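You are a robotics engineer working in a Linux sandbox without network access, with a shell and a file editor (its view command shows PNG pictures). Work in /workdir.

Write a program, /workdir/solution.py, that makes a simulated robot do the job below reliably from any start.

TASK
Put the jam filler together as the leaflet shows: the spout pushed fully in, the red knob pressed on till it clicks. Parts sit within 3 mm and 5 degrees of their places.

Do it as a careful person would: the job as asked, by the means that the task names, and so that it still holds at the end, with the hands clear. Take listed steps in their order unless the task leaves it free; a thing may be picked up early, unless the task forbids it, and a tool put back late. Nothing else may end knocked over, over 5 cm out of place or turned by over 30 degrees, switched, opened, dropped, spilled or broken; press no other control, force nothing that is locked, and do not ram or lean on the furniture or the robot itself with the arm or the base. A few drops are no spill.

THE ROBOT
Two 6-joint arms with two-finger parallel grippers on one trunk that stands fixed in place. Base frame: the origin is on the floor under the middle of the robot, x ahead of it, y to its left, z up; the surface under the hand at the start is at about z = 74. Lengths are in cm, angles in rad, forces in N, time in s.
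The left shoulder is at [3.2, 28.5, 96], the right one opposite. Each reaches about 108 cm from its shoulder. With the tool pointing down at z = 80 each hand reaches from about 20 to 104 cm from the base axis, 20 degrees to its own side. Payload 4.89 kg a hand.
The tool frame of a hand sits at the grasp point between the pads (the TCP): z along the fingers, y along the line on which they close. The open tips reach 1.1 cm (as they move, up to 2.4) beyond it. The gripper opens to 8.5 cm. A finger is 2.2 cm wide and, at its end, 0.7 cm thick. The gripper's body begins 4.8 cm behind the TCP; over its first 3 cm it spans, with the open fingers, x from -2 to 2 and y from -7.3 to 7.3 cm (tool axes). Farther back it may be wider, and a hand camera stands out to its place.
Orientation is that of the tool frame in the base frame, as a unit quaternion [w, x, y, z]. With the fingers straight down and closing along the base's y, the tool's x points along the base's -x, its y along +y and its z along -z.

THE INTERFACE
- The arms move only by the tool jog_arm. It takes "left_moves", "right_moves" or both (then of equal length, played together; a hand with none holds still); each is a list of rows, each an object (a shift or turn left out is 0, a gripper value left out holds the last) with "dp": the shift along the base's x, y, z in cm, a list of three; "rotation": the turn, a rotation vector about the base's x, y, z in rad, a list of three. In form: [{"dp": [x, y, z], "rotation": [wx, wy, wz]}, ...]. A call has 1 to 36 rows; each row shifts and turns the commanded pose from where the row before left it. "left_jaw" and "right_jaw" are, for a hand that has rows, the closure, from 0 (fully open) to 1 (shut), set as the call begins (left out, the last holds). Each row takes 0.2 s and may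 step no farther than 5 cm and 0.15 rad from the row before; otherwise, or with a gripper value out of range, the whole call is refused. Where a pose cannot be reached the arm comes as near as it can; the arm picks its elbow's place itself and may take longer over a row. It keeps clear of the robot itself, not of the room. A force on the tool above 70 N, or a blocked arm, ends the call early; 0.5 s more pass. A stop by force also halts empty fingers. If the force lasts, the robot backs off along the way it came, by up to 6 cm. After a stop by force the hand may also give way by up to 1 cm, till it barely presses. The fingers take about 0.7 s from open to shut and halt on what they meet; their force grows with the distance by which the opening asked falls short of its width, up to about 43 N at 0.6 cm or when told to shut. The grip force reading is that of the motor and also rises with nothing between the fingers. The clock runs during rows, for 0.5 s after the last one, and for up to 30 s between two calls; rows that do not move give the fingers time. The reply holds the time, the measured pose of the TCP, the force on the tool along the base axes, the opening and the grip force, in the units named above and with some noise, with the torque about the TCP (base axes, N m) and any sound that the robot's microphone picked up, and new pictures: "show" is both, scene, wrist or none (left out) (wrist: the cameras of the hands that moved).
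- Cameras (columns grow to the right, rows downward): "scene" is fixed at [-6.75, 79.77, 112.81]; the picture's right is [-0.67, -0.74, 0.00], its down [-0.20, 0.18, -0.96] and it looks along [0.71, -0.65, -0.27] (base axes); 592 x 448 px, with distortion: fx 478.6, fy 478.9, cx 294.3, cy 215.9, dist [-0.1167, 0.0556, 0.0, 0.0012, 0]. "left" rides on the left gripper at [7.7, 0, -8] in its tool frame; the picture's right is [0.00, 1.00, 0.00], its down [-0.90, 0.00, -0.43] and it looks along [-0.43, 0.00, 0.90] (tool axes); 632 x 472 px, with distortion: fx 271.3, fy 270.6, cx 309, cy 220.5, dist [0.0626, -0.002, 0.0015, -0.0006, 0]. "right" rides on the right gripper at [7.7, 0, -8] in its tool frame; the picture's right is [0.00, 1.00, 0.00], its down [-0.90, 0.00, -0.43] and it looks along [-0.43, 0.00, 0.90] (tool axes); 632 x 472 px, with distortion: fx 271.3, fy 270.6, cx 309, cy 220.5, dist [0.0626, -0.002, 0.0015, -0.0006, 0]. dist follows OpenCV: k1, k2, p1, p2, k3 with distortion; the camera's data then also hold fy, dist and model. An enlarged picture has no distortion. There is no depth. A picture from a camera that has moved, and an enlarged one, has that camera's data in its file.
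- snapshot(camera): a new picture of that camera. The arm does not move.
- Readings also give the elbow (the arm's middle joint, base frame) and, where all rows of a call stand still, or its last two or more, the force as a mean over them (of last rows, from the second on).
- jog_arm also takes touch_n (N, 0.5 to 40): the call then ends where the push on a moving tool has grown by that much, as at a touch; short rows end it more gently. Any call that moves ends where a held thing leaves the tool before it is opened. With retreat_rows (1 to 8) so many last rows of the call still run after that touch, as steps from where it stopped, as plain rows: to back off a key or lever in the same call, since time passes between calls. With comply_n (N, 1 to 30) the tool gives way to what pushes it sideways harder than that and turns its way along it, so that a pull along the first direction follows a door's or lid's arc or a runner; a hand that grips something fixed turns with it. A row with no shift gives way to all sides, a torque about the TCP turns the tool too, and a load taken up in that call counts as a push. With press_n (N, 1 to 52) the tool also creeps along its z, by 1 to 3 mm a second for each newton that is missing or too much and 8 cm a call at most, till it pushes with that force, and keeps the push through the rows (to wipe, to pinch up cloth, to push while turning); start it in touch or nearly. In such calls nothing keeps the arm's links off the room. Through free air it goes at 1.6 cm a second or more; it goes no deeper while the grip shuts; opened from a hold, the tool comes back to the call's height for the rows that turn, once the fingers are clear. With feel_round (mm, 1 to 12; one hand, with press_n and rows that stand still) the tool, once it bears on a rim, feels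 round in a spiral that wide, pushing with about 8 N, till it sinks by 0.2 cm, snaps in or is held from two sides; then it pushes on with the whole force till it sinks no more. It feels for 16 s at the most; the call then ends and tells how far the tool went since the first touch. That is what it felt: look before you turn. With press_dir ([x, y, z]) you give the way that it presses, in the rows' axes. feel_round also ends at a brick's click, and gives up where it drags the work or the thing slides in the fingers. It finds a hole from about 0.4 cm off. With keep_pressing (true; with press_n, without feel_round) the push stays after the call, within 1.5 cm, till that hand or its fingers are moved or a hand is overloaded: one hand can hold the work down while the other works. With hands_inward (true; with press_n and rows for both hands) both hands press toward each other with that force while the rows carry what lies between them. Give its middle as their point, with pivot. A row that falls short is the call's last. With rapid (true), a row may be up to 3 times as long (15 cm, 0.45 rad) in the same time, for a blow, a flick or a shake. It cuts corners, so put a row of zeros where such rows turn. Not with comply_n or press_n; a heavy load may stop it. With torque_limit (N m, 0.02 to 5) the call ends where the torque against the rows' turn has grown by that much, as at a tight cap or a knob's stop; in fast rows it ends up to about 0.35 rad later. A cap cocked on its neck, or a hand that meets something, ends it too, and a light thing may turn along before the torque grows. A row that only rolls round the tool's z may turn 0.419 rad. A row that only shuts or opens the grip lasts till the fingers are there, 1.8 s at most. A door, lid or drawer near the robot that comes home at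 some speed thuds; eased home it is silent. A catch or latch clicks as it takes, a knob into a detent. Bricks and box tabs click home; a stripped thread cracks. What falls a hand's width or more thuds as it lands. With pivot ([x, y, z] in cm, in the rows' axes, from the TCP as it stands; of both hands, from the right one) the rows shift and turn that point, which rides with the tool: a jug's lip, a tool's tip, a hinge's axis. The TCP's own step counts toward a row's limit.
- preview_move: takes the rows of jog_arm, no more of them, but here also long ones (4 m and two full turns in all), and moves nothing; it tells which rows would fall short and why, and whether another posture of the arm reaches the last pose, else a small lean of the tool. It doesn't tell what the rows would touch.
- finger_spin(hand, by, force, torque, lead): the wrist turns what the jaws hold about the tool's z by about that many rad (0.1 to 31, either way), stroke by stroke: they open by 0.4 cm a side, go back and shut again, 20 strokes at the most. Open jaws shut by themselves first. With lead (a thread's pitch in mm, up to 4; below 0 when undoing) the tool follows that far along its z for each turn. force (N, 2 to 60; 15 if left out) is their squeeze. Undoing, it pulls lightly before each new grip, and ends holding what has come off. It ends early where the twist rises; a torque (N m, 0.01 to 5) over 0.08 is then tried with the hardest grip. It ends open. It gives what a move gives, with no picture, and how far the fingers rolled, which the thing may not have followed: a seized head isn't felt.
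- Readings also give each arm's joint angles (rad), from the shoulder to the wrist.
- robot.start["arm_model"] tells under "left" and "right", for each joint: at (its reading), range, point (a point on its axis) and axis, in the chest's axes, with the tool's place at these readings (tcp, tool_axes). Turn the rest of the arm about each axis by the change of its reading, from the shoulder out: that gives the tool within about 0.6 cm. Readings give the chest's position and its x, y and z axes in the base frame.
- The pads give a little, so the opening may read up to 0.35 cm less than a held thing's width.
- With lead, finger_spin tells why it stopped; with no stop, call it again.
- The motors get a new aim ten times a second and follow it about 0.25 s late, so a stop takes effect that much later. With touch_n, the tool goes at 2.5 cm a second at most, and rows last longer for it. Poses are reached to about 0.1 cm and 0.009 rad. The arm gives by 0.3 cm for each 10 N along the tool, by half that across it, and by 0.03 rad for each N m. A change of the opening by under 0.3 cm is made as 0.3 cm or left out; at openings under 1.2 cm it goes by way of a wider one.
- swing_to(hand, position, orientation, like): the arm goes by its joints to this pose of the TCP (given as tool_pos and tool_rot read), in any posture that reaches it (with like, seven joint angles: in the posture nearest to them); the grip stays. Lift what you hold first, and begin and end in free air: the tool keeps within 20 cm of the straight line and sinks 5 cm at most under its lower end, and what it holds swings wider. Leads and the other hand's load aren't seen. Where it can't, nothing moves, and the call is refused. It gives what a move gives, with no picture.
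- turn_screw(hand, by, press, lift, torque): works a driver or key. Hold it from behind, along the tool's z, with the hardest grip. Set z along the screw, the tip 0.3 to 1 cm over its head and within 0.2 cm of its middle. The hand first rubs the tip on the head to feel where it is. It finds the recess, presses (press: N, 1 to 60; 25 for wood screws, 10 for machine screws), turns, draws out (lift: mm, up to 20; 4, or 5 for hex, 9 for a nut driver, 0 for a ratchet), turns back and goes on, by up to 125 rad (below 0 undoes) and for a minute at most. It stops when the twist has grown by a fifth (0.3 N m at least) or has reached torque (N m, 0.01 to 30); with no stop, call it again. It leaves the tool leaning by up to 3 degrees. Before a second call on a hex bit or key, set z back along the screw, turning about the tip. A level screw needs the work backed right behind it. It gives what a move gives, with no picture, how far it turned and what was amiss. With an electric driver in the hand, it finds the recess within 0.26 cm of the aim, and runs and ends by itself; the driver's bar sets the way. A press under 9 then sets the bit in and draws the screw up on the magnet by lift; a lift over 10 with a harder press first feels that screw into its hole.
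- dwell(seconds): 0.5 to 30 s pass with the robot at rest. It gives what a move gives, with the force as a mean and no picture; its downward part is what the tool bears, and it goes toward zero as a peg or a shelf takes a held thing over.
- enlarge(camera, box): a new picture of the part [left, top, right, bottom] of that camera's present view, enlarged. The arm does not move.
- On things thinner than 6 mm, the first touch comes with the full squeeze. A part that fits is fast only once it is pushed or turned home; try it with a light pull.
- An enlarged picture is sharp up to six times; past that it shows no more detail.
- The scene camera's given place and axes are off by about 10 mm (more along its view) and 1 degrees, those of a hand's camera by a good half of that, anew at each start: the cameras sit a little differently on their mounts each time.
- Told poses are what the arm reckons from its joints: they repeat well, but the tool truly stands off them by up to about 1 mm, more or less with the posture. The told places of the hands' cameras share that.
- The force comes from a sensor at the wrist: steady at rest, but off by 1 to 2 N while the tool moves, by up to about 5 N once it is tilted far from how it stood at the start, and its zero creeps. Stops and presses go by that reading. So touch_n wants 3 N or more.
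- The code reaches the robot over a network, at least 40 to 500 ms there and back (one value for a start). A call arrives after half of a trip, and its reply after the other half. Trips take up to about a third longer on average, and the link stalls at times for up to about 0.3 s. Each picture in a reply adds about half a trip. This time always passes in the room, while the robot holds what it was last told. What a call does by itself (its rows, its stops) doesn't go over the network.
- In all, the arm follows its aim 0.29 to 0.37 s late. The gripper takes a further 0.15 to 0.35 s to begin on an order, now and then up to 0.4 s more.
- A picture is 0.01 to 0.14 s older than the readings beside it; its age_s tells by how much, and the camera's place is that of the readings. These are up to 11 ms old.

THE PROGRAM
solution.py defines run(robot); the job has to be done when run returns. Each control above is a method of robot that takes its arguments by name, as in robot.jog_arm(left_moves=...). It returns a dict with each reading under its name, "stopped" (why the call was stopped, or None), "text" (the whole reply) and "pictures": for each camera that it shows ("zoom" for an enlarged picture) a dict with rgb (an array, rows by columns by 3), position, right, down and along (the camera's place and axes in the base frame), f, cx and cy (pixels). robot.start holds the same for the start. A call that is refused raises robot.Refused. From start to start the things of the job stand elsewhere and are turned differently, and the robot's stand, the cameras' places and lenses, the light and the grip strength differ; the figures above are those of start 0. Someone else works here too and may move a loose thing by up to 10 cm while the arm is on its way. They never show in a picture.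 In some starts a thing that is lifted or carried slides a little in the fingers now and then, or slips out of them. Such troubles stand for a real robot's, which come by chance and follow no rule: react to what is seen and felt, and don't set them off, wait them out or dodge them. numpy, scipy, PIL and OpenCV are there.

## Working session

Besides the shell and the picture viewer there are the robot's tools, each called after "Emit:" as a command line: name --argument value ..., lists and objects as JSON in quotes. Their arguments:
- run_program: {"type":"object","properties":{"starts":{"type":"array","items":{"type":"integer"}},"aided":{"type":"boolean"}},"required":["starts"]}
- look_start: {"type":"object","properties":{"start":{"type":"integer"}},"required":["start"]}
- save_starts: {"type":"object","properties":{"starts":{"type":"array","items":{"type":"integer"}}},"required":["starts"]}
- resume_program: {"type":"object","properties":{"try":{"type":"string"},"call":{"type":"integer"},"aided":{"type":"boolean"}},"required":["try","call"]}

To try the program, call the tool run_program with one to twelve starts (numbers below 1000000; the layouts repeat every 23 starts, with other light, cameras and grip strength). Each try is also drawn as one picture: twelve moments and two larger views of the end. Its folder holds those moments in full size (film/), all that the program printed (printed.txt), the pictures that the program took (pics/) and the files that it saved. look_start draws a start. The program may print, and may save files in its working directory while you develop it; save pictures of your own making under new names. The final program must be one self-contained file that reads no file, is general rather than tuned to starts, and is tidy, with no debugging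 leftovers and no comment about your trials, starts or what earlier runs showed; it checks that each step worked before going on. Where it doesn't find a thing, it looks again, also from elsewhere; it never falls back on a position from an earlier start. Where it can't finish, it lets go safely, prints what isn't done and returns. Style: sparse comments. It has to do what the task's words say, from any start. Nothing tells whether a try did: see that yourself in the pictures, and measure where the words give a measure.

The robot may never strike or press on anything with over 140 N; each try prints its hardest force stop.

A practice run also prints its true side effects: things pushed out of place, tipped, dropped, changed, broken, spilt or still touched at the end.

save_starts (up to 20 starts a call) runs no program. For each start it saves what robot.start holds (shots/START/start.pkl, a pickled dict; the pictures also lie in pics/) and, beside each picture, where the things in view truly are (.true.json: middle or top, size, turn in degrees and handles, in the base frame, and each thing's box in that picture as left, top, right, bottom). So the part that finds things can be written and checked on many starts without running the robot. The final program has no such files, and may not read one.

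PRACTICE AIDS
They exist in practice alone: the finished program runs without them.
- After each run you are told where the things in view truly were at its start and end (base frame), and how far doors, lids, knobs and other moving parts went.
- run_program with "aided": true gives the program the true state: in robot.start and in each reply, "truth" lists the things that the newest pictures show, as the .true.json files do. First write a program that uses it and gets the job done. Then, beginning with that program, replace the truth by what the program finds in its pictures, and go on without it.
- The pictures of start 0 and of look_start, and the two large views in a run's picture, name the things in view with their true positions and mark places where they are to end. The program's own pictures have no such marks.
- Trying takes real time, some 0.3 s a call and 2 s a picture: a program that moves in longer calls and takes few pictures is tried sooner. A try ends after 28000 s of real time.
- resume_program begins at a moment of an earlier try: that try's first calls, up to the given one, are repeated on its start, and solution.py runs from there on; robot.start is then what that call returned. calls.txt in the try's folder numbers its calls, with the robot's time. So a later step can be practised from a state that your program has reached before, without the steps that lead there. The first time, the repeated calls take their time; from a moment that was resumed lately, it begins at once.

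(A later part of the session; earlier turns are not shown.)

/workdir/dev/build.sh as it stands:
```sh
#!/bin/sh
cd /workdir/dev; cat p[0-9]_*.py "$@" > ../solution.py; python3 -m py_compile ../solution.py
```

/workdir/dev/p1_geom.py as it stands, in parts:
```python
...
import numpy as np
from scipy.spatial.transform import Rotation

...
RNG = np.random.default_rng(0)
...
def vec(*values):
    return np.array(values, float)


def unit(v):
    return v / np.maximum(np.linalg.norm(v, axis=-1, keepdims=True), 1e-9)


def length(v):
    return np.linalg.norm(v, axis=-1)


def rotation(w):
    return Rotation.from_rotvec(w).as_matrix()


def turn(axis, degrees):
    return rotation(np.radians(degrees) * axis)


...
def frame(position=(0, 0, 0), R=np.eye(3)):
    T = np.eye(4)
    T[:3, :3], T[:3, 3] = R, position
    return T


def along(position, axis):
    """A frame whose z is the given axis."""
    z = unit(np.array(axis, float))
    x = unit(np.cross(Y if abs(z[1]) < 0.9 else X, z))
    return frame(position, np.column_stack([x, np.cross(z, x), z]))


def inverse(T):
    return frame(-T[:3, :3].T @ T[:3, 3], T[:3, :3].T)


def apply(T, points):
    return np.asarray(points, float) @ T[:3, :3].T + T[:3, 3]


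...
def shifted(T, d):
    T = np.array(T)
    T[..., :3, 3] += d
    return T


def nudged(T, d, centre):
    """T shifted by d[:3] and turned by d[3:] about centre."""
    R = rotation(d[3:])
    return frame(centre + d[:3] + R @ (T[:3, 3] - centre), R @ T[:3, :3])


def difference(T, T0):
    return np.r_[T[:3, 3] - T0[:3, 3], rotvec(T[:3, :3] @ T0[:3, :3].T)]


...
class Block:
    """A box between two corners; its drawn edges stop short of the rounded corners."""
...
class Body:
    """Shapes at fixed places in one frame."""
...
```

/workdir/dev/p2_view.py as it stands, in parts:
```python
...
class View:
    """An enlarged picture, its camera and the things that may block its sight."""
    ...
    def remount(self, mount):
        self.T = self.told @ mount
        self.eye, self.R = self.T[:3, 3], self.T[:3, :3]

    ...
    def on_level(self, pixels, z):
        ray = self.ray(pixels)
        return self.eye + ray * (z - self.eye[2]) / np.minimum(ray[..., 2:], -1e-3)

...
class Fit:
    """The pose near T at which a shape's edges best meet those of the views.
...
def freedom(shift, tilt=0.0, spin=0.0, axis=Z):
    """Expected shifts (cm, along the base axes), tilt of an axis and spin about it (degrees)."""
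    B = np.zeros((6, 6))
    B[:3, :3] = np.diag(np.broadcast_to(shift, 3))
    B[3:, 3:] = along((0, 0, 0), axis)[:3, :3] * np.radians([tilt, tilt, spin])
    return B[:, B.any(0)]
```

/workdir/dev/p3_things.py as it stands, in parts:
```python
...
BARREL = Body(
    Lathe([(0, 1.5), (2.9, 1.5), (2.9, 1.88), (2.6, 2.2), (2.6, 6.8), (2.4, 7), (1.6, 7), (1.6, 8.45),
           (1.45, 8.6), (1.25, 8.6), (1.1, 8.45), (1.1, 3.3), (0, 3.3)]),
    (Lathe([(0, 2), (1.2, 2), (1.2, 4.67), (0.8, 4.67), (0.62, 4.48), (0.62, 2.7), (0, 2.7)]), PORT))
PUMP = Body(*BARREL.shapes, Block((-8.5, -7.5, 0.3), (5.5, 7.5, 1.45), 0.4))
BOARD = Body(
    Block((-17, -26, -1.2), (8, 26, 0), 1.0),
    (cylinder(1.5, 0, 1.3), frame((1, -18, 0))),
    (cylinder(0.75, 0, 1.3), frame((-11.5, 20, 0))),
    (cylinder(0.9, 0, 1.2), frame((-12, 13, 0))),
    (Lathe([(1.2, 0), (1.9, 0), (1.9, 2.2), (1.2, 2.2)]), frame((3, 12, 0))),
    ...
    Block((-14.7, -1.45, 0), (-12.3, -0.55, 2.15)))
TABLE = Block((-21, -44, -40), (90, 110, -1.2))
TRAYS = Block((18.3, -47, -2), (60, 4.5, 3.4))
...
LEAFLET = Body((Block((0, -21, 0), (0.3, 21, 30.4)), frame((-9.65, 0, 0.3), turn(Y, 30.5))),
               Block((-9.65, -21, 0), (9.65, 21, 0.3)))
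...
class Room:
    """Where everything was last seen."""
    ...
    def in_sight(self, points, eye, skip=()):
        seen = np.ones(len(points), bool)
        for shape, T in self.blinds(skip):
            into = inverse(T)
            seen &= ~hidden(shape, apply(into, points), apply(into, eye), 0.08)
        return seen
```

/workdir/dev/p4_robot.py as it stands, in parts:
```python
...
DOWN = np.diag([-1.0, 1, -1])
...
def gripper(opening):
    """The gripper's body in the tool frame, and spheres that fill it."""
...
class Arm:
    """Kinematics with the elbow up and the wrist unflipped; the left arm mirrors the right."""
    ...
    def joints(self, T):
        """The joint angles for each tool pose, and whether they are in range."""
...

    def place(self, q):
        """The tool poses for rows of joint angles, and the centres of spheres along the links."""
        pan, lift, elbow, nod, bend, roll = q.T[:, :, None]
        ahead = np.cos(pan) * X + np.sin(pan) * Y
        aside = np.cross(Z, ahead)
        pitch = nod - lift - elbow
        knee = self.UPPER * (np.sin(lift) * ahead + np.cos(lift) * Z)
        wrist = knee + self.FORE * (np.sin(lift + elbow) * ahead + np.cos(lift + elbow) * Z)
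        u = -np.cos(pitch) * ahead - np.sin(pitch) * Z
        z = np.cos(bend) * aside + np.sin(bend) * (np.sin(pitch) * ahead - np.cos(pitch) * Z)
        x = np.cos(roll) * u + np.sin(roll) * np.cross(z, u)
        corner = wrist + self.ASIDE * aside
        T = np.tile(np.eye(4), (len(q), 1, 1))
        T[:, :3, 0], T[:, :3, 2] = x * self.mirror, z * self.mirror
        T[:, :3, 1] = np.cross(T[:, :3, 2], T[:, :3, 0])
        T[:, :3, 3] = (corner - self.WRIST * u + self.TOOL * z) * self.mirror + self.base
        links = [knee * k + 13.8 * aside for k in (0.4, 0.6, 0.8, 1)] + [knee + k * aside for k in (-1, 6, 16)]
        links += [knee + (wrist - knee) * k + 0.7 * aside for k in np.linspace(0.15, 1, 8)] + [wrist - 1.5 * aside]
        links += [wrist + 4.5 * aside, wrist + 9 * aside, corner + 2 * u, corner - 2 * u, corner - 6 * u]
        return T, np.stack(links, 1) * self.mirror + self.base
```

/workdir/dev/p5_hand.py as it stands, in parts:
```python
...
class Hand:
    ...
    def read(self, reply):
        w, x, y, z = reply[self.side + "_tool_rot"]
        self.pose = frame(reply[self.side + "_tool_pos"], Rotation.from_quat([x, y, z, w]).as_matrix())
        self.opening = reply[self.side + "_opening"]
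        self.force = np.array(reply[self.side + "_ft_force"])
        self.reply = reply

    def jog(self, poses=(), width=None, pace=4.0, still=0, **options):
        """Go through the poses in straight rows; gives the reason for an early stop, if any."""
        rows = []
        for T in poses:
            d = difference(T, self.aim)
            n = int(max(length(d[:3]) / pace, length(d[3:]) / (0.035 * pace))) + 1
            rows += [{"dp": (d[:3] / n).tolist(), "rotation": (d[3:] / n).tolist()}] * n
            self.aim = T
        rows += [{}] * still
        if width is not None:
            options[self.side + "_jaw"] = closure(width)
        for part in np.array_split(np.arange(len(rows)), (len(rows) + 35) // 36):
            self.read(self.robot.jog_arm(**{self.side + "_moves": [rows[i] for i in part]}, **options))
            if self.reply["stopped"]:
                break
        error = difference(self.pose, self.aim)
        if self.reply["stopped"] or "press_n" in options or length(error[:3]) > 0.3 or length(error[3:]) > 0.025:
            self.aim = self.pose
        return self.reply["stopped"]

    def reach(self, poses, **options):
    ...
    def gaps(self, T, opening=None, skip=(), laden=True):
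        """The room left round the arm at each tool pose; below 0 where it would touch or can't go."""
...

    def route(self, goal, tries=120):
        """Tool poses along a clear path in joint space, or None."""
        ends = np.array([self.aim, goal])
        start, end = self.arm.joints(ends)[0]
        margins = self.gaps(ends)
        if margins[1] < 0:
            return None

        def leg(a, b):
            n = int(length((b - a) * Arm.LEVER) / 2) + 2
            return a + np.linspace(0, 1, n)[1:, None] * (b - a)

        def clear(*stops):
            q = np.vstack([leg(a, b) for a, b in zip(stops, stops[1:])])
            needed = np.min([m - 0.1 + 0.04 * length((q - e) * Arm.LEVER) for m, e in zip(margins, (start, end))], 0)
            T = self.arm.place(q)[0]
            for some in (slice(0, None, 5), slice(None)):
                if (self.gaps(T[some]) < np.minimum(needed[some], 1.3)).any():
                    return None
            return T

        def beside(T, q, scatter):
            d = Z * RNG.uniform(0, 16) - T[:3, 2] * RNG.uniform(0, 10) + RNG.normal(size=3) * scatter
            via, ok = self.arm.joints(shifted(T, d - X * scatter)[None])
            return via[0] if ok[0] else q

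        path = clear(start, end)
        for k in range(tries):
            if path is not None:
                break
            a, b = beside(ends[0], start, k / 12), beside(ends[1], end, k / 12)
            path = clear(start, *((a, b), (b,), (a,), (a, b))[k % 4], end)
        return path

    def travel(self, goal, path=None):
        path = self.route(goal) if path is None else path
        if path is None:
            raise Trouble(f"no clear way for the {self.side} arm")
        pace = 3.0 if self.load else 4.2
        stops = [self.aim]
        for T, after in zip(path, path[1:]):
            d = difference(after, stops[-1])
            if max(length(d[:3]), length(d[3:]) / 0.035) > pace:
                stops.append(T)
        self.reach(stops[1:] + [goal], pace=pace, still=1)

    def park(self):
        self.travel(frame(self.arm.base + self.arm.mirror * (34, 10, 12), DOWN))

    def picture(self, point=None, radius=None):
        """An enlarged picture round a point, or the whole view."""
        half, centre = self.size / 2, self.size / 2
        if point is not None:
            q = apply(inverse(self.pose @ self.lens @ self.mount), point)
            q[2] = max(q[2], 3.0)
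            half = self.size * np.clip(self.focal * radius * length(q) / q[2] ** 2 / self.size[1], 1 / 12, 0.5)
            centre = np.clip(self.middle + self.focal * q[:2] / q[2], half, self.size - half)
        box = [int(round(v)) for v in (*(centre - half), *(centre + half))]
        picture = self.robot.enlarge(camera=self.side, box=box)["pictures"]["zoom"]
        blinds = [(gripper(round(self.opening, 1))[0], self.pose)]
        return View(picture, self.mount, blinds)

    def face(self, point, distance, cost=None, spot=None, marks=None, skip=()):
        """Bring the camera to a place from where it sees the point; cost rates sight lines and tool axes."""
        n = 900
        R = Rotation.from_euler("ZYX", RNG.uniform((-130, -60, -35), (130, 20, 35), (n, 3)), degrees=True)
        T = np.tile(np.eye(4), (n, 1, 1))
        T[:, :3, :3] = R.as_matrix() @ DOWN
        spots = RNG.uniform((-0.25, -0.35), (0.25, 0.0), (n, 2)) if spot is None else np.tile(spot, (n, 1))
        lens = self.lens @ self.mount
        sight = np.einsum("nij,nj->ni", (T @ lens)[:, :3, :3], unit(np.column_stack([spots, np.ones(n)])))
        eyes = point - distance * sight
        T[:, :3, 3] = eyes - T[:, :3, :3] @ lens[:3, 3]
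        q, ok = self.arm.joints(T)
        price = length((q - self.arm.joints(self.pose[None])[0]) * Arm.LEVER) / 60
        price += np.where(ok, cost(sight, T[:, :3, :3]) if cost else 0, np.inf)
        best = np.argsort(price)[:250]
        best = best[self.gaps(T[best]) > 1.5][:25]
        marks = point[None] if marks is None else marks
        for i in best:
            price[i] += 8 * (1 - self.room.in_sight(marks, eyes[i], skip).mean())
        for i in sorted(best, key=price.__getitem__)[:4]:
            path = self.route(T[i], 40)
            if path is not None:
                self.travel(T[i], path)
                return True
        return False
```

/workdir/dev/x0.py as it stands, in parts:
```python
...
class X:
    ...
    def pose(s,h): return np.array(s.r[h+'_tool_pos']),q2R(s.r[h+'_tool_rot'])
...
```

View /tmp/a.png

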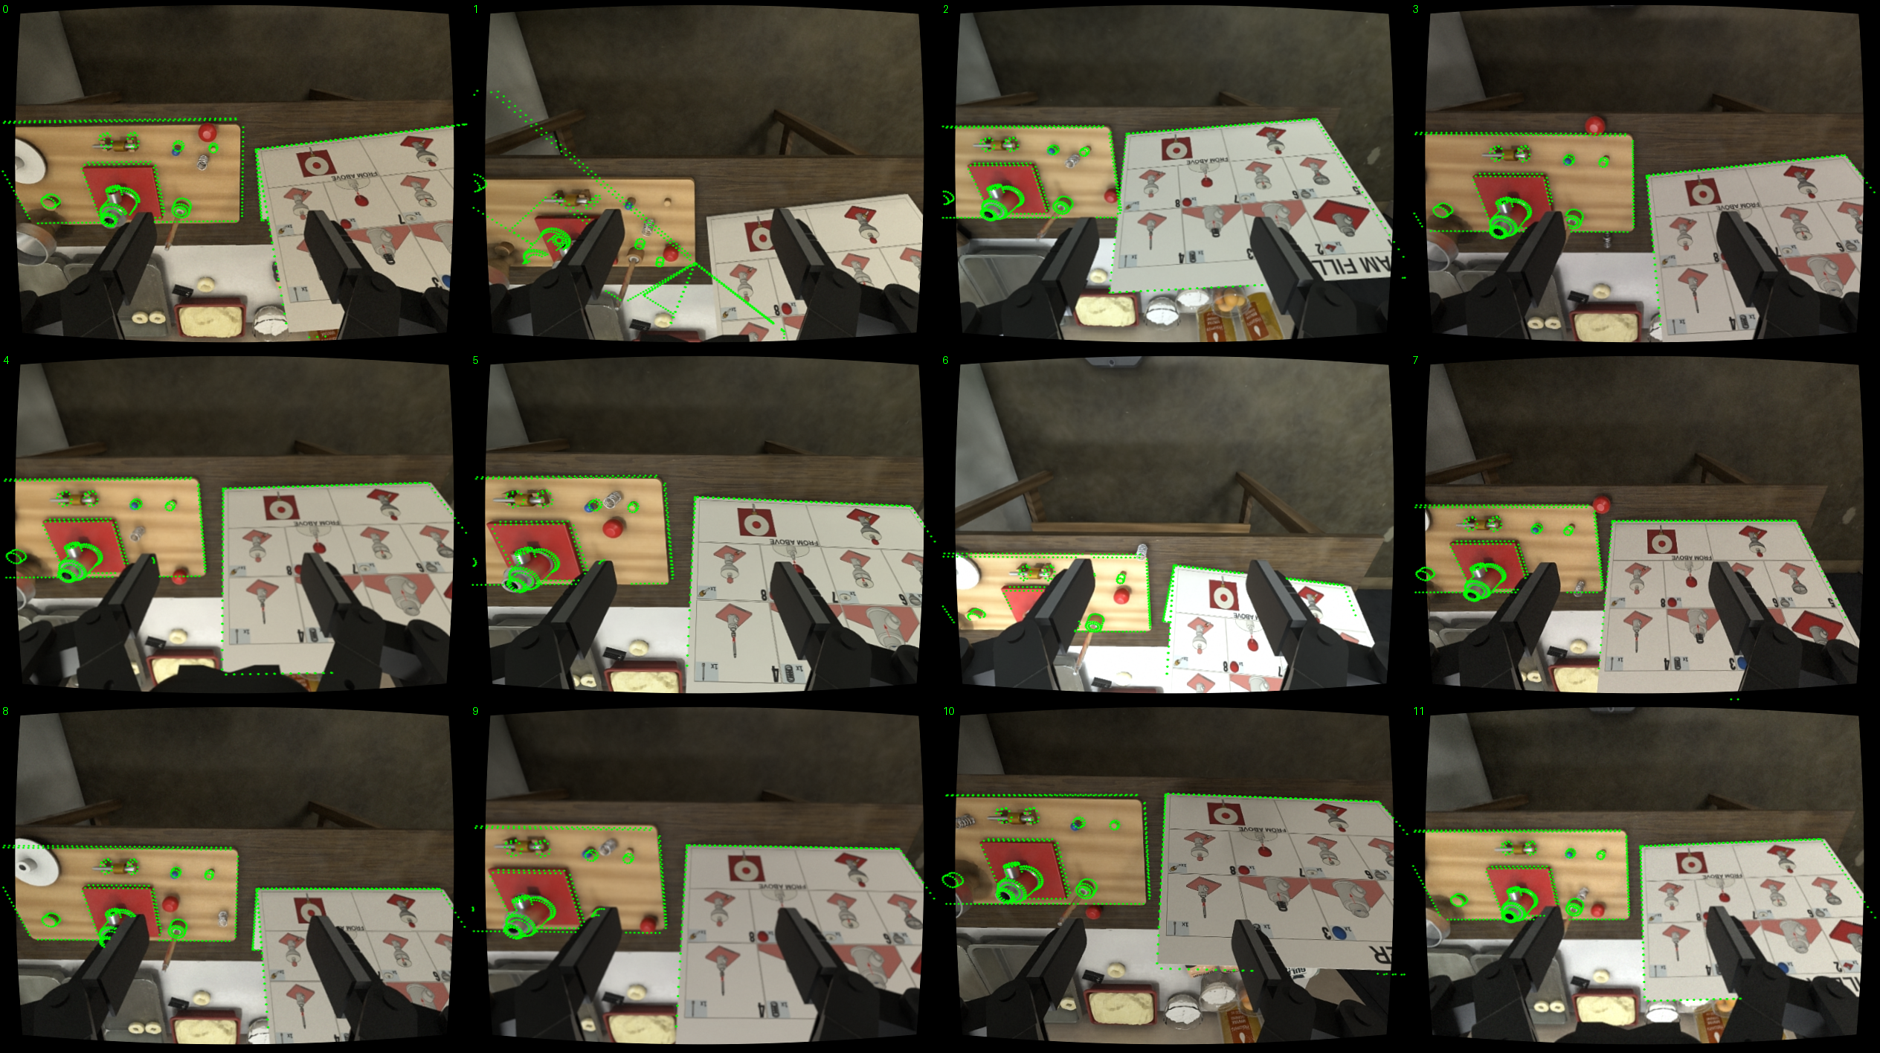

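```bash
cd /workdir; python3 - <<'E'
import re
p='/workdir/dev/p5_hand.py'; s=open(p).read()
s=s.replace('''        rows = []
        for T in poses:''','''        rows, origin = [], self.aim
        for T in poses:''')
s=s.replace('''        if self.reply["stopped"] or "press_n" in options or length(error[:3]) > 0.3 or length(error[3:]) > 0.025:
            self.aim = self.pose
        return self.reply["stopped"]
''','''        stopped = self.reply["stopped"]
        if stopped and "row's line" in stopped:
            way = difference(self.aim, origin)
            share = (self.pose - origin)[:3, 3] @ way[:3] / max(way[:3] @ way[:3], 1e-9)
            self.aim = nudged(origin, share * way, origin[:3, 3])
        elif stopped or "press_n" in options or length(error[:3]) > 0.3 or length(error[3:]) > 0.025:
            self.aim = self.pose
        return stopped
''')
a=s.index("    def route("); b=s.index("    def travel(")
s=s[:a]+'''    def route(self, goal, tries=120):
        """Tool poses along a clear path, or None; it runs straight and turns as the joints would."""
        ends = np.array([self.aim, goal])
        margins = self.gaps(ends)
        if margins[1] < 0:
            return None

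        def leg(a, b):
            qa, qb = self.arm.joints(np.array([a, b]))[0]
            share = np.linspace(0, 1, int(length((qb - qa) * Arm.LEVER) / 2) + 2)[1:, None]
            T = self.arm.place(qa + share * (qb - qa))[0]
            T[:, :3, 3] = a[:3, 3] + share * (b - a)[:3, 3]
            return T

        def clear(*stops):
            T = np.vstack([leg(a, b) for a, b in zip(stops, stops[1:])])
            q, ok = self.arm.joints(np.vstack([ends[:1], T]))
            if not ok[1:].all() or np.abs(np.diff(q, axis=0)).max() > 0.35:
                return None
            needed = np.min([m - 0.1 + 0.04 * length((q[1:] - e) * Arm.LEVER) for m, e in zip(margins, q[[0, -1]])], 0)
            for some in (slice(0, None, 5), slice(None)):
                if (self.gaps(T[some]) < np.minimum(needed[some], 1.3)).any():
                    return None
            return T

        def beside(T, scatter):
            via = shifted(T, Z * RNG.uniform(0, 8 + scatter) - T[:3, 2] * RNG.uniform(0, 3 + scatter)
                          + (RNG.normal(size=3) - X) * scatter)
            return via if self.arm.joints(via[None])[1][0] else T

        path = clear(*ends)
        for k in range(tries):
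            if path is not None:
                break
            a, b = beside(ends[0], k / 10), beside(ends[1], k / 10)
            middle = shifted(leg(a, b)[len(leg(a, b)) // 2], 0)
            vias = ((a, b), (b,), (a,), (a, beside(middle, k / 10), b))[k % 4]
            path = clear(ends[0], *vias, ends[1])
        return path

'''+s[b:]
s=s.replace("middle = shifted(leg(a, b)[len(leg(a, b)) // 2], 0)\n            vias = ((a, b), (b,), (a,), (a, beside(middle, k / 10), b))[k % 4]","between = leg(a, b)\n            vias = ((a, b), (b,), (a,), (a, beside(between[len(between) // 2], k / 10), b))[k % 4]")
a=s.index("    def face(")
s=s[:a]+'''    def face(self, point, distance, sight, scatter=0.4, spot=None, heading=None, marks=None, skip=(), most=np.inf):
        """Bring the camera to where it sees the point, about along sight and at that spot of its picture."""
        n = 700
        sights = unit(unit(sight) + RNG.normal(size=(n, 3)) * RNG.random((n, 1)) * scatter)
        spots = RNG.uniform((-0.4, -0.5), (0.4, 0.05), (n, 2)) if spot is None else np.tile(spot, (n, 1))
        cameras = np.tile(np.eye(4), (n, 1, 1))
        cameras[:, :3, 3] = eyes = point - distance * sights
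        cameras[:, :3, :3] = (bases(sights, RNG.normal(size=(n, 3)))
                              @ bases(np.column_stack([spots, np.ones(n)]), X).transpose(0, 2, 1))
        T = cameras @ inverse(self.lens @ self.mount)
        q, ok = self.arm.joints(T)
        price = length((q - self.arm.joints(self.pose[None])[0]) * Arm.LEVER) / 50 + Arm.strain(q)
        price += np.where(ok, length(sights - unit(sight)) * 2 / scatter, np.inf)
        if heading is not None:
            price += 3 * length(cameras[:, :3, 0] - heading)
        best = np.argsort(price)[:min(300, ok.sum())]
        best = best[self.gaps(T[best]) > 1.5][:20]
        unseen = {i: 1 - self.room.in_sight(point[None] if marks is None else marks, eyes[i], skip).mean() for i in best}
        for i in sorted(best, key=lambda i: price[i] + 8 * unseen[i])[:4]:
            path = self.route(T[i], 40) if unseen[i] < most else None
            if path is not None:
                self.travel(T[i], path)
                return True
        return False
'''
s=s.replace('''        blinds = [(gripper(round(self.opening, 1))[0], self.pose)]
        return View(picture, self.mount, blinds)''','''        return View(picture, self.mount, [(gripper(round(self.opening, 1))[0], self.pose)])''')
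open(p,'w').write(s)
p='/workdir/dev/p1_geom.py'; s=open(p).read()
s=s.replace('''def along(position, axis):
    """A frame whose z is the given axis."""
    z = unit(np.array(axis, float))
    x = unit(np.cross(Y if abs(z[1]) < 0.9 else X, z))
    return frame(position, np.column_stack([x, np.cross(z, x), z]))
''','''def bases(z, x):
    """Rotations whose z is as given and whose x is as near as can be."""
    z = unit(z)
    y = unit(np.cross(z, x))
    return np.stack([np.cross(y, z), y, z], -1)


def along(position, axis):
    return frame(position, bases(axis, X if abs(unit(axis)[0]) < 0.9 else Z))
''')
open(p,'w').write(s)
p='/workdir/dev/p4_robot.py'; s=open(p).read()
s=s.replace('''    def place(self, q):''','''    @classmethod
    def strain(cls, q):
        """A price for postures near the ends of the joints' ranges."""
        return (np.clip(1 - np.minimum(q - cls.LOW, cls.HIGH - q) / 0.35, 0, 1) ** 2).sum(-1)

    def place(self, q):''')
open(p,'w').write(s)
E
cat > dev/p6_find.py <<'E'


# ---------------------------------------------------------------- finding things

def channels(view):
    return np.moveaxis(cv2.GaussianBlur(view.rgb.astype(np.float32), (0, 0), 1.0), 2, 0)


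def redness(view):
    r, g, b = channels(view)
    return (r - np.maximum(g, b)) / (r + 25)


def best_of(fits):
    return max(fits, key=lambda fit: fit.score, default=None)


def find_stand(views):
    """The board with the pump on it, from the pump's red plate."""
    seeds = []
    for view in views:
        mask = cv2.morphologyEx((redness(view) > 0.36).astype(np.uint8), cv2.MORPH_OPEN, np.ones((3, 3)))
        for contour in cv2.findContours(mask, cv2.RETR_EXTERNAL, cv2.CHAIN_APPROX_SIMPLE)[0]:
            (x, y), sides, yaw = cv2.minAreaRect(view.on_level(contour[:, 0], SURFACE + 2.7)[:, :2].astype(np.float32))
            seeds.append((np.abs(np.subtract(sides, 14.5)).sum(), x, y, (yaw + 45) % 90 - 45))
    return best_of(Fit(STAND, frame((x, y, SURFACE + 1.2), turn(Z, yaw)) @ frame(1.5 * X), views,
                       freedom((1.5, 1.5, 0.5), 0, 4), points=700) for miss, x, y, yaw in sorted(seeds)[:4] if miss < 12)


def find_leaflet(views, board):
    seeds = (board @ frame((x, 51, -1.2), turn(Z, yaw)) for x in (-7, -3, 1) for yaw in (-4, 4))
    return best_of(Fit(LEAFLET, T, views, freedom((2, 1.5, 0), 0, 4), points=600) for T in seeds)


def calibrate(shots, pump):
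    """The pump's pose and how each hand's camera sits on its mount, from (hand, view) pairs."""
    hands, mark = list({hand: 0 for hand, _ in shots}), vec(0, 0, 6.5)

    def misses(x):
        T, mounts = nudged(pump, np.r_[x[:3], 0, 0, x[3]], pump[:3, 3]), x[4:].reshape(-1, 6)
        found = [(mounts / np.repeat((0.45, 0.008), 3)).ravel()]
        for hand, view, seen in sightings:
            m = mounts[hands.index(hand)]
            expected = inverse(view.told @ frame(m[:3], rotation(m[3:]))) @ T
            miss, ray = apply(expected, mark) - apply(seen, mark), unit(apply(seen, mark))
            found += [(miss - 0.85 * (miss @ ray) * ray) / 0.03, difference(expected, seen)[3:] / 0.006]
        return np.concatenate(found)

    for reach in (0.8, 0.25):
        sightings = []
        for hand, view in shots:
            view.remount(hand.mount)
            fit = Fit(BARREL, pump, [view], freedom(reach, 0, 2))
            fit = Fit(BARREL, fit.T, [view], freedom(0.15, 1, 1), points=500)
            if fit.score > 0.25:
                sightings.append((hand, view, inverse(view.T) @ fit.T))
        if min(sum(hand is seer for seer, _, _ in sightings) for hand in hands) < 4:
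            return None
        x = least_squares(misses, np.zeros(4 + 6 * len(hands)), loss="soft_l1", f_scale=2).x
        pump = nudged(pump, np.r_[x[:3], 0, 0, x[3]], pump[:3, 3])
        for hand, m in zip(hands, x[4:].reshape(-1, 6)):
            hand.mount = frame(m[:3], rotation(m[3:]))
    return pump
E
sed -i 's/^from scipy.spatial.transform import Rotation/from scipy.optimize import least_squares\nfrom scipy.spatial.transform import Rotation/' dev/p1_geom.py
python3 - <<'E'
p='/workdir/dev/p3_things.py'; s=open(p).read()
s=s.replace("TABLE = Block(","STAND = Body(*PUMP.shapes, *BOARD.shapes)\nSURFACE = 74.0\nTABLE = Block(")
s=s.replace("(1.1, 3.3), (0, 3.3)","(1.1, 3.6), (0, 3.6)")
open(p,'w').write(s)
E
cat > dev/xdata.py <<'E'


import pickle, time
def run(robot):
    t0=time.time()
    room=Room(); L,R=Hand(robot,'left',room),Hand(robot,'right',room); L.other,R.other=R,L
    truth={t['name']:t for t in robot.start['truth']}
    log=[]
    raw=robot.enlarge
    def shot(h,tag,*a):
        class Tap:
            def enlarge(s,**k):
                r=raw(**k); log.append(dict(r['pictures']['zoom'],hand=h.side,tag=tag,tool=h.pose,opening=h.opening,lens=h.lens))
                for t in r.get('truth',[]): truth[t['name']]=t
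                return r
        h.robot=Tap(); v=h.picture(*a); h.robot=robot; return v
    views=[shot(h,'start') for h in (L,R)]
    f=find_stand(views)
    if f is None or f.score<.15:
        R.travel(frame((58,-18,112),turn(Y,-20)@DOWN)); views=[shot(R,'start'),views[0]]
        f=find_stand(views)
    room.board=room.pump=f.T; O=f.T[:3,3]
    g=find_leaflet(views,f.T); room.leaflet=g.T
    shots=[]; wide=[]
    for h in (R,L):
        h.other.park()
        s=-1 if h is R else 1
        for y,ey in ((24,30),(12,0)):
            p=O+(-3,s*y,0)
            ok=h.face(p,42,p-(O+(-18,s*ey,38)),.15,(0,-.25),Y)
            wide.append((h,shot(h,'survey',p,23)))
        P=O+(0,0,5.5)
        for sight,yaw,dist,spot in (((.15,0,-1),0,34,(0,-.3)),((.5,-.2*s,-1),-70,26,(.5,-.1)),((.6,.5*s,-1),-40,28,(-.5,-.2)),((.9,0,-1),0,24,(0,.1)),((.5,-.6*s,-1),60,28,(.45,-.35)),((.4,0,-1),80,25,(-.5,0))):
            ok=h.face(P,dist,vec(*sight),.25,spot,turn(Z,-s*yaw)@Y,skip=('pump',))
            if not ok: print('no view',h.side,sight)
            shots.append((h,shot(h,'pump',P,6)))
    pump=calibrate(shots,f.T)
    O=np.array(truth['filler board']['centre'])+(4.5,0,-.5)
    print('score',round(f.score,2),round(g.score,2),'err',np.round(difference(pump,frame(O))*(1,1,1,57,57,57),2).tolist(),'t',L.reply['time_s'],round(time.time()-t0))
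    for h in (L,R): h.jog(width=0,still=8)
    print('grip',L.reply['left_gripper_force'],R.reply['right_gripper_force'])
    pickle.dump((log,truth,O,pump,{h.side:h.mount for h in (L,R)}),open('log.pkl','wb'))
E
dev/build.sh xdata.py
```

```text
(no output)
```

Emit:
run_program --starts '[1,3,6,7,8,10]' --aided true

```text
start 1: the program ran to its end; ended at 81 s after 40 calls; force stops 0; side effects: none; picture: runs/017_start1/film.png
truly, at the start (base frame, cm): valve ball middle [74.0, 7.0, 77.0], turned -90.0 degrees; return spring middle [79.7, 10.2, 76.8], turned -28.0 degrees; plunger middle [89.0, 6.0, 81.5], turned -90.0 degrees; jam hopper middle [90.7, -25.8, 79.2], turned -117.0 degrees; hopper cover middle [74.5, -30.8, 76.6], turned -148.0 degrees; filling spout middle [72.5, -4.9, 77.2], turned 169.0 degrees; palm knob middle [87.5, 14.5, 76.7], turned 18.0 degrees; filler board middle [81.5, -6.0, 75.7], turned -90.0 degrees; filler pump middle [84.5, -6.0, 79.5], turned -90.0 degrees; leaflet middle [85.4, 44.7, 87.3], turned -82.0 degrees
truly, at the end (base frame, cm): valve ball middle [74.0, 7.0, 77.0], turned -90.0 degrees; return spring middle [79.7, 10.2, 76.8], turned -28.0 degrees; plunger middle [89.0, 6.0, 81.5], turned -90.0 degrees; jam hopper middle [90.7, -25.8, 79.2], turned -117.0 degrees; hopper cover middle [74.5, -30.8, 76.6], turned -148.0 degrees; filling spout middle [72.5, -4.9, 77.2], turned 169.0 degrees; palm knob middle [87.5, 14.5, 76.7], turned 18.0 degrees; filler pump middle [84.5, -6.0, 79.5], turned -90.0 degrees; filler board middle [81.5, -6.0, 75.7], turned -90.0 degrees; steel tray middle [122.5, -14.5, 76.1], turned -91.0 degrees
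score 0.34 0.57 err [-0.04, -0.07, -0.04, 0.0, 0.0, -0.01] t 66.4 99
grip 22.6 20.6

start 3: the program ran to its end; ended at 83 s after 38 calls; force stops 0; side effects: none; picture: runs/017_start3/film.png
truly, at the start (base frame, cm): valve ball middle [64.0, -3.0, 77.0], turned -90.0 degrees; return spring middle [87.1, 3.2, 75.0], turned 90.0 degrees; plunger middle [79.0, -4.0, 81.5], turned -90.0 degrees; jam hopper middle [83.0, -34.2, 79.2], turned 153.0 degrees; hopper cover middle [66.3, -39.1, 76.6], turned 38.0 degrees; filling spout middle [62.5, -14.9, 77.2], turned 173.0 degrees; palm knob middle [57.2, 2.9, 75.5], turned 144.0 degrees; leaflet middle [75.5, 35.0, 87.3], turned -83.0 degrees; filler board middle [71.5, -16.0, 75.7], turned -90.0 degrees; filler pump middle [74.5, -16.0, 79.5], turned -90.0 degrees
truly, at the end (base frame, cm): valve ball middle [64.0, -3.0, 77.0], turned -90.0 degrees; return spring middle [87.1, 3.2, 75.0], turned 90.0 degrees; plunger middle [79.0, -4.0, 81.5], turned -90.0 degrees; jam hopper middle [83.0, -34.2, 79.2], turned 153.0 degrees; hopper cover middle [66.3, -39.1, 76.6], turned 38.0 degrees; filling spout middle [62.5, -14.9, 77.2], turned 173.0 degrees; palm knob middle [57.2, 2.9, 75.5], turned 144.0 degrees; filler pump middle [74.5, -16.0, 79.5], turned -90.0 degrees; filler board middle [71.5, -16.0, 75.7], turned -90.0 degrees; steel tray middle [112.6, -24.4, 76.1], turned -91.0 degrees
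score 0.29 0.53 err [-0.03, -0.03, 0.15, 0.0, 0.0, 0.02] t 67.3 96
grip 27.6 28.0

start 6: the program ran to its end; ended at 70 s after 38 calls; force stops 0; side effects: none; picture: runs/017_start6/film.png
truly, at the start (base frame, cm): valve ball middle [74.0, 7.0, 77.0], turned -90.0 degrees; return spring middle [67.9, 19.0, 75.6], turned 57.0 degrees; plunger middle [89.0, 6.0, 81.5], turned -90.0 degrees; jam hopper middle [90.8, -31.0, 79.2], turned 12.0 degrees; hopper cover middle [72.9, -22.6, 76.6], turned 144.0 degrees; filling spout middle [72.5, -4.9, 77.2], turned 170.0 degrees; palm knob middle [79.4, 13.9, 76.7], turned -26.0 degrees; filler pump middle [84.5, -6.0, 79.5], turned -90.0 degrees; filler board middle [81.5, -6.0, 75.7], turned -90.0 degrees; leaflet middle [84.8, 45.3, 87.3], turned -98.0 degrees
truly, at the end (base frame, cm): valve ball middle [74.0, 7.0, 77.0], turned -90.0 degrees; return spring middle [67.9, 19.0, 75.6], turned 57.0 degrees; plunger middle [89.0, 6.0, 81.5], turned -90.0 degrees; jam hopper middle [90.8, -31.0, 79.2], turned 12.0 degrees; hopper cover middle [72.9, -22.6, 76.6], turned 144.0 degrees; filling spout middle [72.5, -4.9, 77.2], turned 170.0 degrees; palm knob middle [79.4, 13.9, 76.7], turned -26.0 degrees; filler pump middle [84.5, -6.0, 79.5], turned -90.0 degrees; filler board middle [81.5, -6.0, 75.7], turned -90.0 degrees; steel tray middle [122.5, -14.5, 76.1], turned -91.0 degrees; small ridged block middle [121.4, 2.6, 74.6], turned -115.0 degrees; small piece of dough middle [118.1, 10.0, 74.9]
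score 0.38 0.71 err [0.08, 0.04, -0.1, 0.0, 0.0, -0.09] t 56.3 81
grip 27.5 27.5

start 7: the program ran to its end; ended at 75 s after 38 calls; force stops 0; side effects: none; picture: runs/017_start7/film.png
truly, at the start (base frame, cm): valve ball middle [74.0, 7.0, 77.0], turned -90.0 degrees; return spring middle [91.3, 14.3, 76.8], turned -6.0 degrees; plunger middle [89.0, 6.0, 81.5], turned -90.0 degrees; jam hopper middle [93.6, -26.6, 79.2], turned 152.0 degrees; hopper cover middle [70.3, -20.9, 76.6], turned 80.0 degrees; filling spout middle [72.5, -4.9, 77.2], turned 172.0 degrees; palm knob middle [68.6, 21.7, 75.5], turned -32.0 degrees; leaflet middle [82.8, 44.4, 87.3], turned -90.0 degrees; filler board middle [81.5, -6.0, 75.7], turned -90.0 degrees; filler pump middle [84.5, -6.0, 79.5], turned -90.0 degrees
truly, at the end (base frame, cm): valve ball middle [74.0, 7.0, 77.0], turned -90.0 degrees; return spring middle [91.3, 14.3, 76.8], turned -6.0 degrees; plunger middle [89.0, 6.0, 81.5], turned -90.0 degrees; jam hopper middle [93.6, -26.6, 79.2], turned 152.0 degrees; hopper cover middle [70.3, -20.9, 76.6], turned 80.0 degrees; filling spout middle [72.5, -4.9, 77.2], turned 172.0 degrees; palm knob middle [68.6, 21.7, 75.5], turned -32.0 degrees; filler pump middle [84.5, -6.0, 79.5], turned -90.0 degrees; filler board middle [81.5, -6.0, 75.7], turned -90.0 degrees; steel tray middle [122.5, -14.5, 76.1], turned -91.0 degrees
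score 0.34 0.6 err [0.01, -0.06, -0.01, 0.0, 0.0, -0.06] t 60.9 88
grip 24.9 23.7

start 8: the program ran to its end; ended at 82 s after 38 calls; force stops 0; side effects: none; picture: runs/017_start8/film.png
truly, at the start (base frame, cm): valve ball middle [69.0, 7.0, 77.0], turned -90.0 degrees; return spring middle [80.4, 16.9, 76.8], turned -43.0 degrees; plunger middle [84.0, 6.0, 81.5], turned -90.0 degrees; jam hopper middle [83.3, -38.6, 77.8], turned -179.0 degrees; hopper cover middle [67.1, -22.4, 76.6], turned -169.0 degrees; filling spout middle [67.5, -4.9, 77.2], turned 177.0 degrees; palm knob middle [76.4, 5.3, 76.7], turned -116.0 degrees; filler pump middle [79.5, -6.0, 79.5], turned -90.0 degrees; filler board middle [76.5, -6.0, 75.7], turned -90.0 degrees; leaflet middle [83.2, 45.7, 87.3], turned -90.0 degrees
truly, at the end (base frame, cm): valve ball middle [69.0, 7.0, 77.0], turned -90.0 degrees; return spring middle [80.4, 16.9, 76.8], turned -43.0 degrees; plunger middle [84.0, 6.0, 81.5], turned -90.0 degrees; jam hopper middle [83.3, -38.6, 77.8], turned -179.0 degrees; hopper cover middle [67.1, -22.4, 76.6], turned -169.0 degrees; filling spout middle [67.5, -4.9, 77.2], turned 177.0 degrees; palm knob middle [76.4, 5.3, 76.7], turned -116.0 degrees; filler pump middle [79.5, -6.0, 79.5], turned -90.0 degrees; filler board middle [76.5, -6.0, 75.7], turned -90.0 degrees
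score 0.26 0.54 err [-0.05, -0.05, 0.0, 0.0, 0.0, -0.1] t 67.2 97
grip 24.9 23.4

start 10: the program ran to its end; ended at 65 s after 38 calls; force stops 0; side effects: none; picture: runs/017_start10/film.png
truly, at the start (base frame, cm): valve ball middle [64.0, 7.0, 77.0], turned -90.0 degrees; return spring middle [63.4, -14.8, 76.8], turned -53.0 degrees; plunger middle [79.0, 6.0, 81.5], turned -90.0 degrees; jam hopper middle [77.2, -20.4, 79.2], turned 179.0 degrees; hopper cover middle [63.3, -32.9, 76.4], turned -78.0 degrees; filling spout middle [62.5, -4.9, 77.2], turned 174.0 degrees; palm knob middle [85.7, 7.0, 75.5], turned -45.0 degrees; leaflet middle [68.1, 45.4, 87.3], turned -91.0 degrees; filler pump middle [74.5, -6.0, 79.5], turned -90.0 degrees; filler board middle [71.5, -6.0, 75.7], turned -90.0 degrees
truly, at the end (base frame, cm): valve ball middle [64.0, 7.0, 77.0], turned -90.0 degrees; return spring middle [63.4, -14.8, 76.8], turned -53.0 degrees; plunger middle [79.0, 6.0, 81.5], turned -90.0 degrees; jam hopper middle [77.2, -20.4, 79.2], turned 179.0 degrees; hopper cover middle [63.3, -32.9, 76.4], turned -78.0 degrees; filling spout middle [62.5, -4.9, 77.2], turned 174.0 degrees; palm knob middle [85.7, 7.0, 75.5], turned -45.0 degrees; filler pump middle [74.5, -6.0, 79.5], turned -90.0 degrees; filler board middle [71.5, -6.0, 75.7], turned -90.0 degrees
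score 0.27 0.85 err [0.03, 0.01, -0.07, 0.0, 0.0, 0.06] t 51.3 78
grip 32.3 32.3
```

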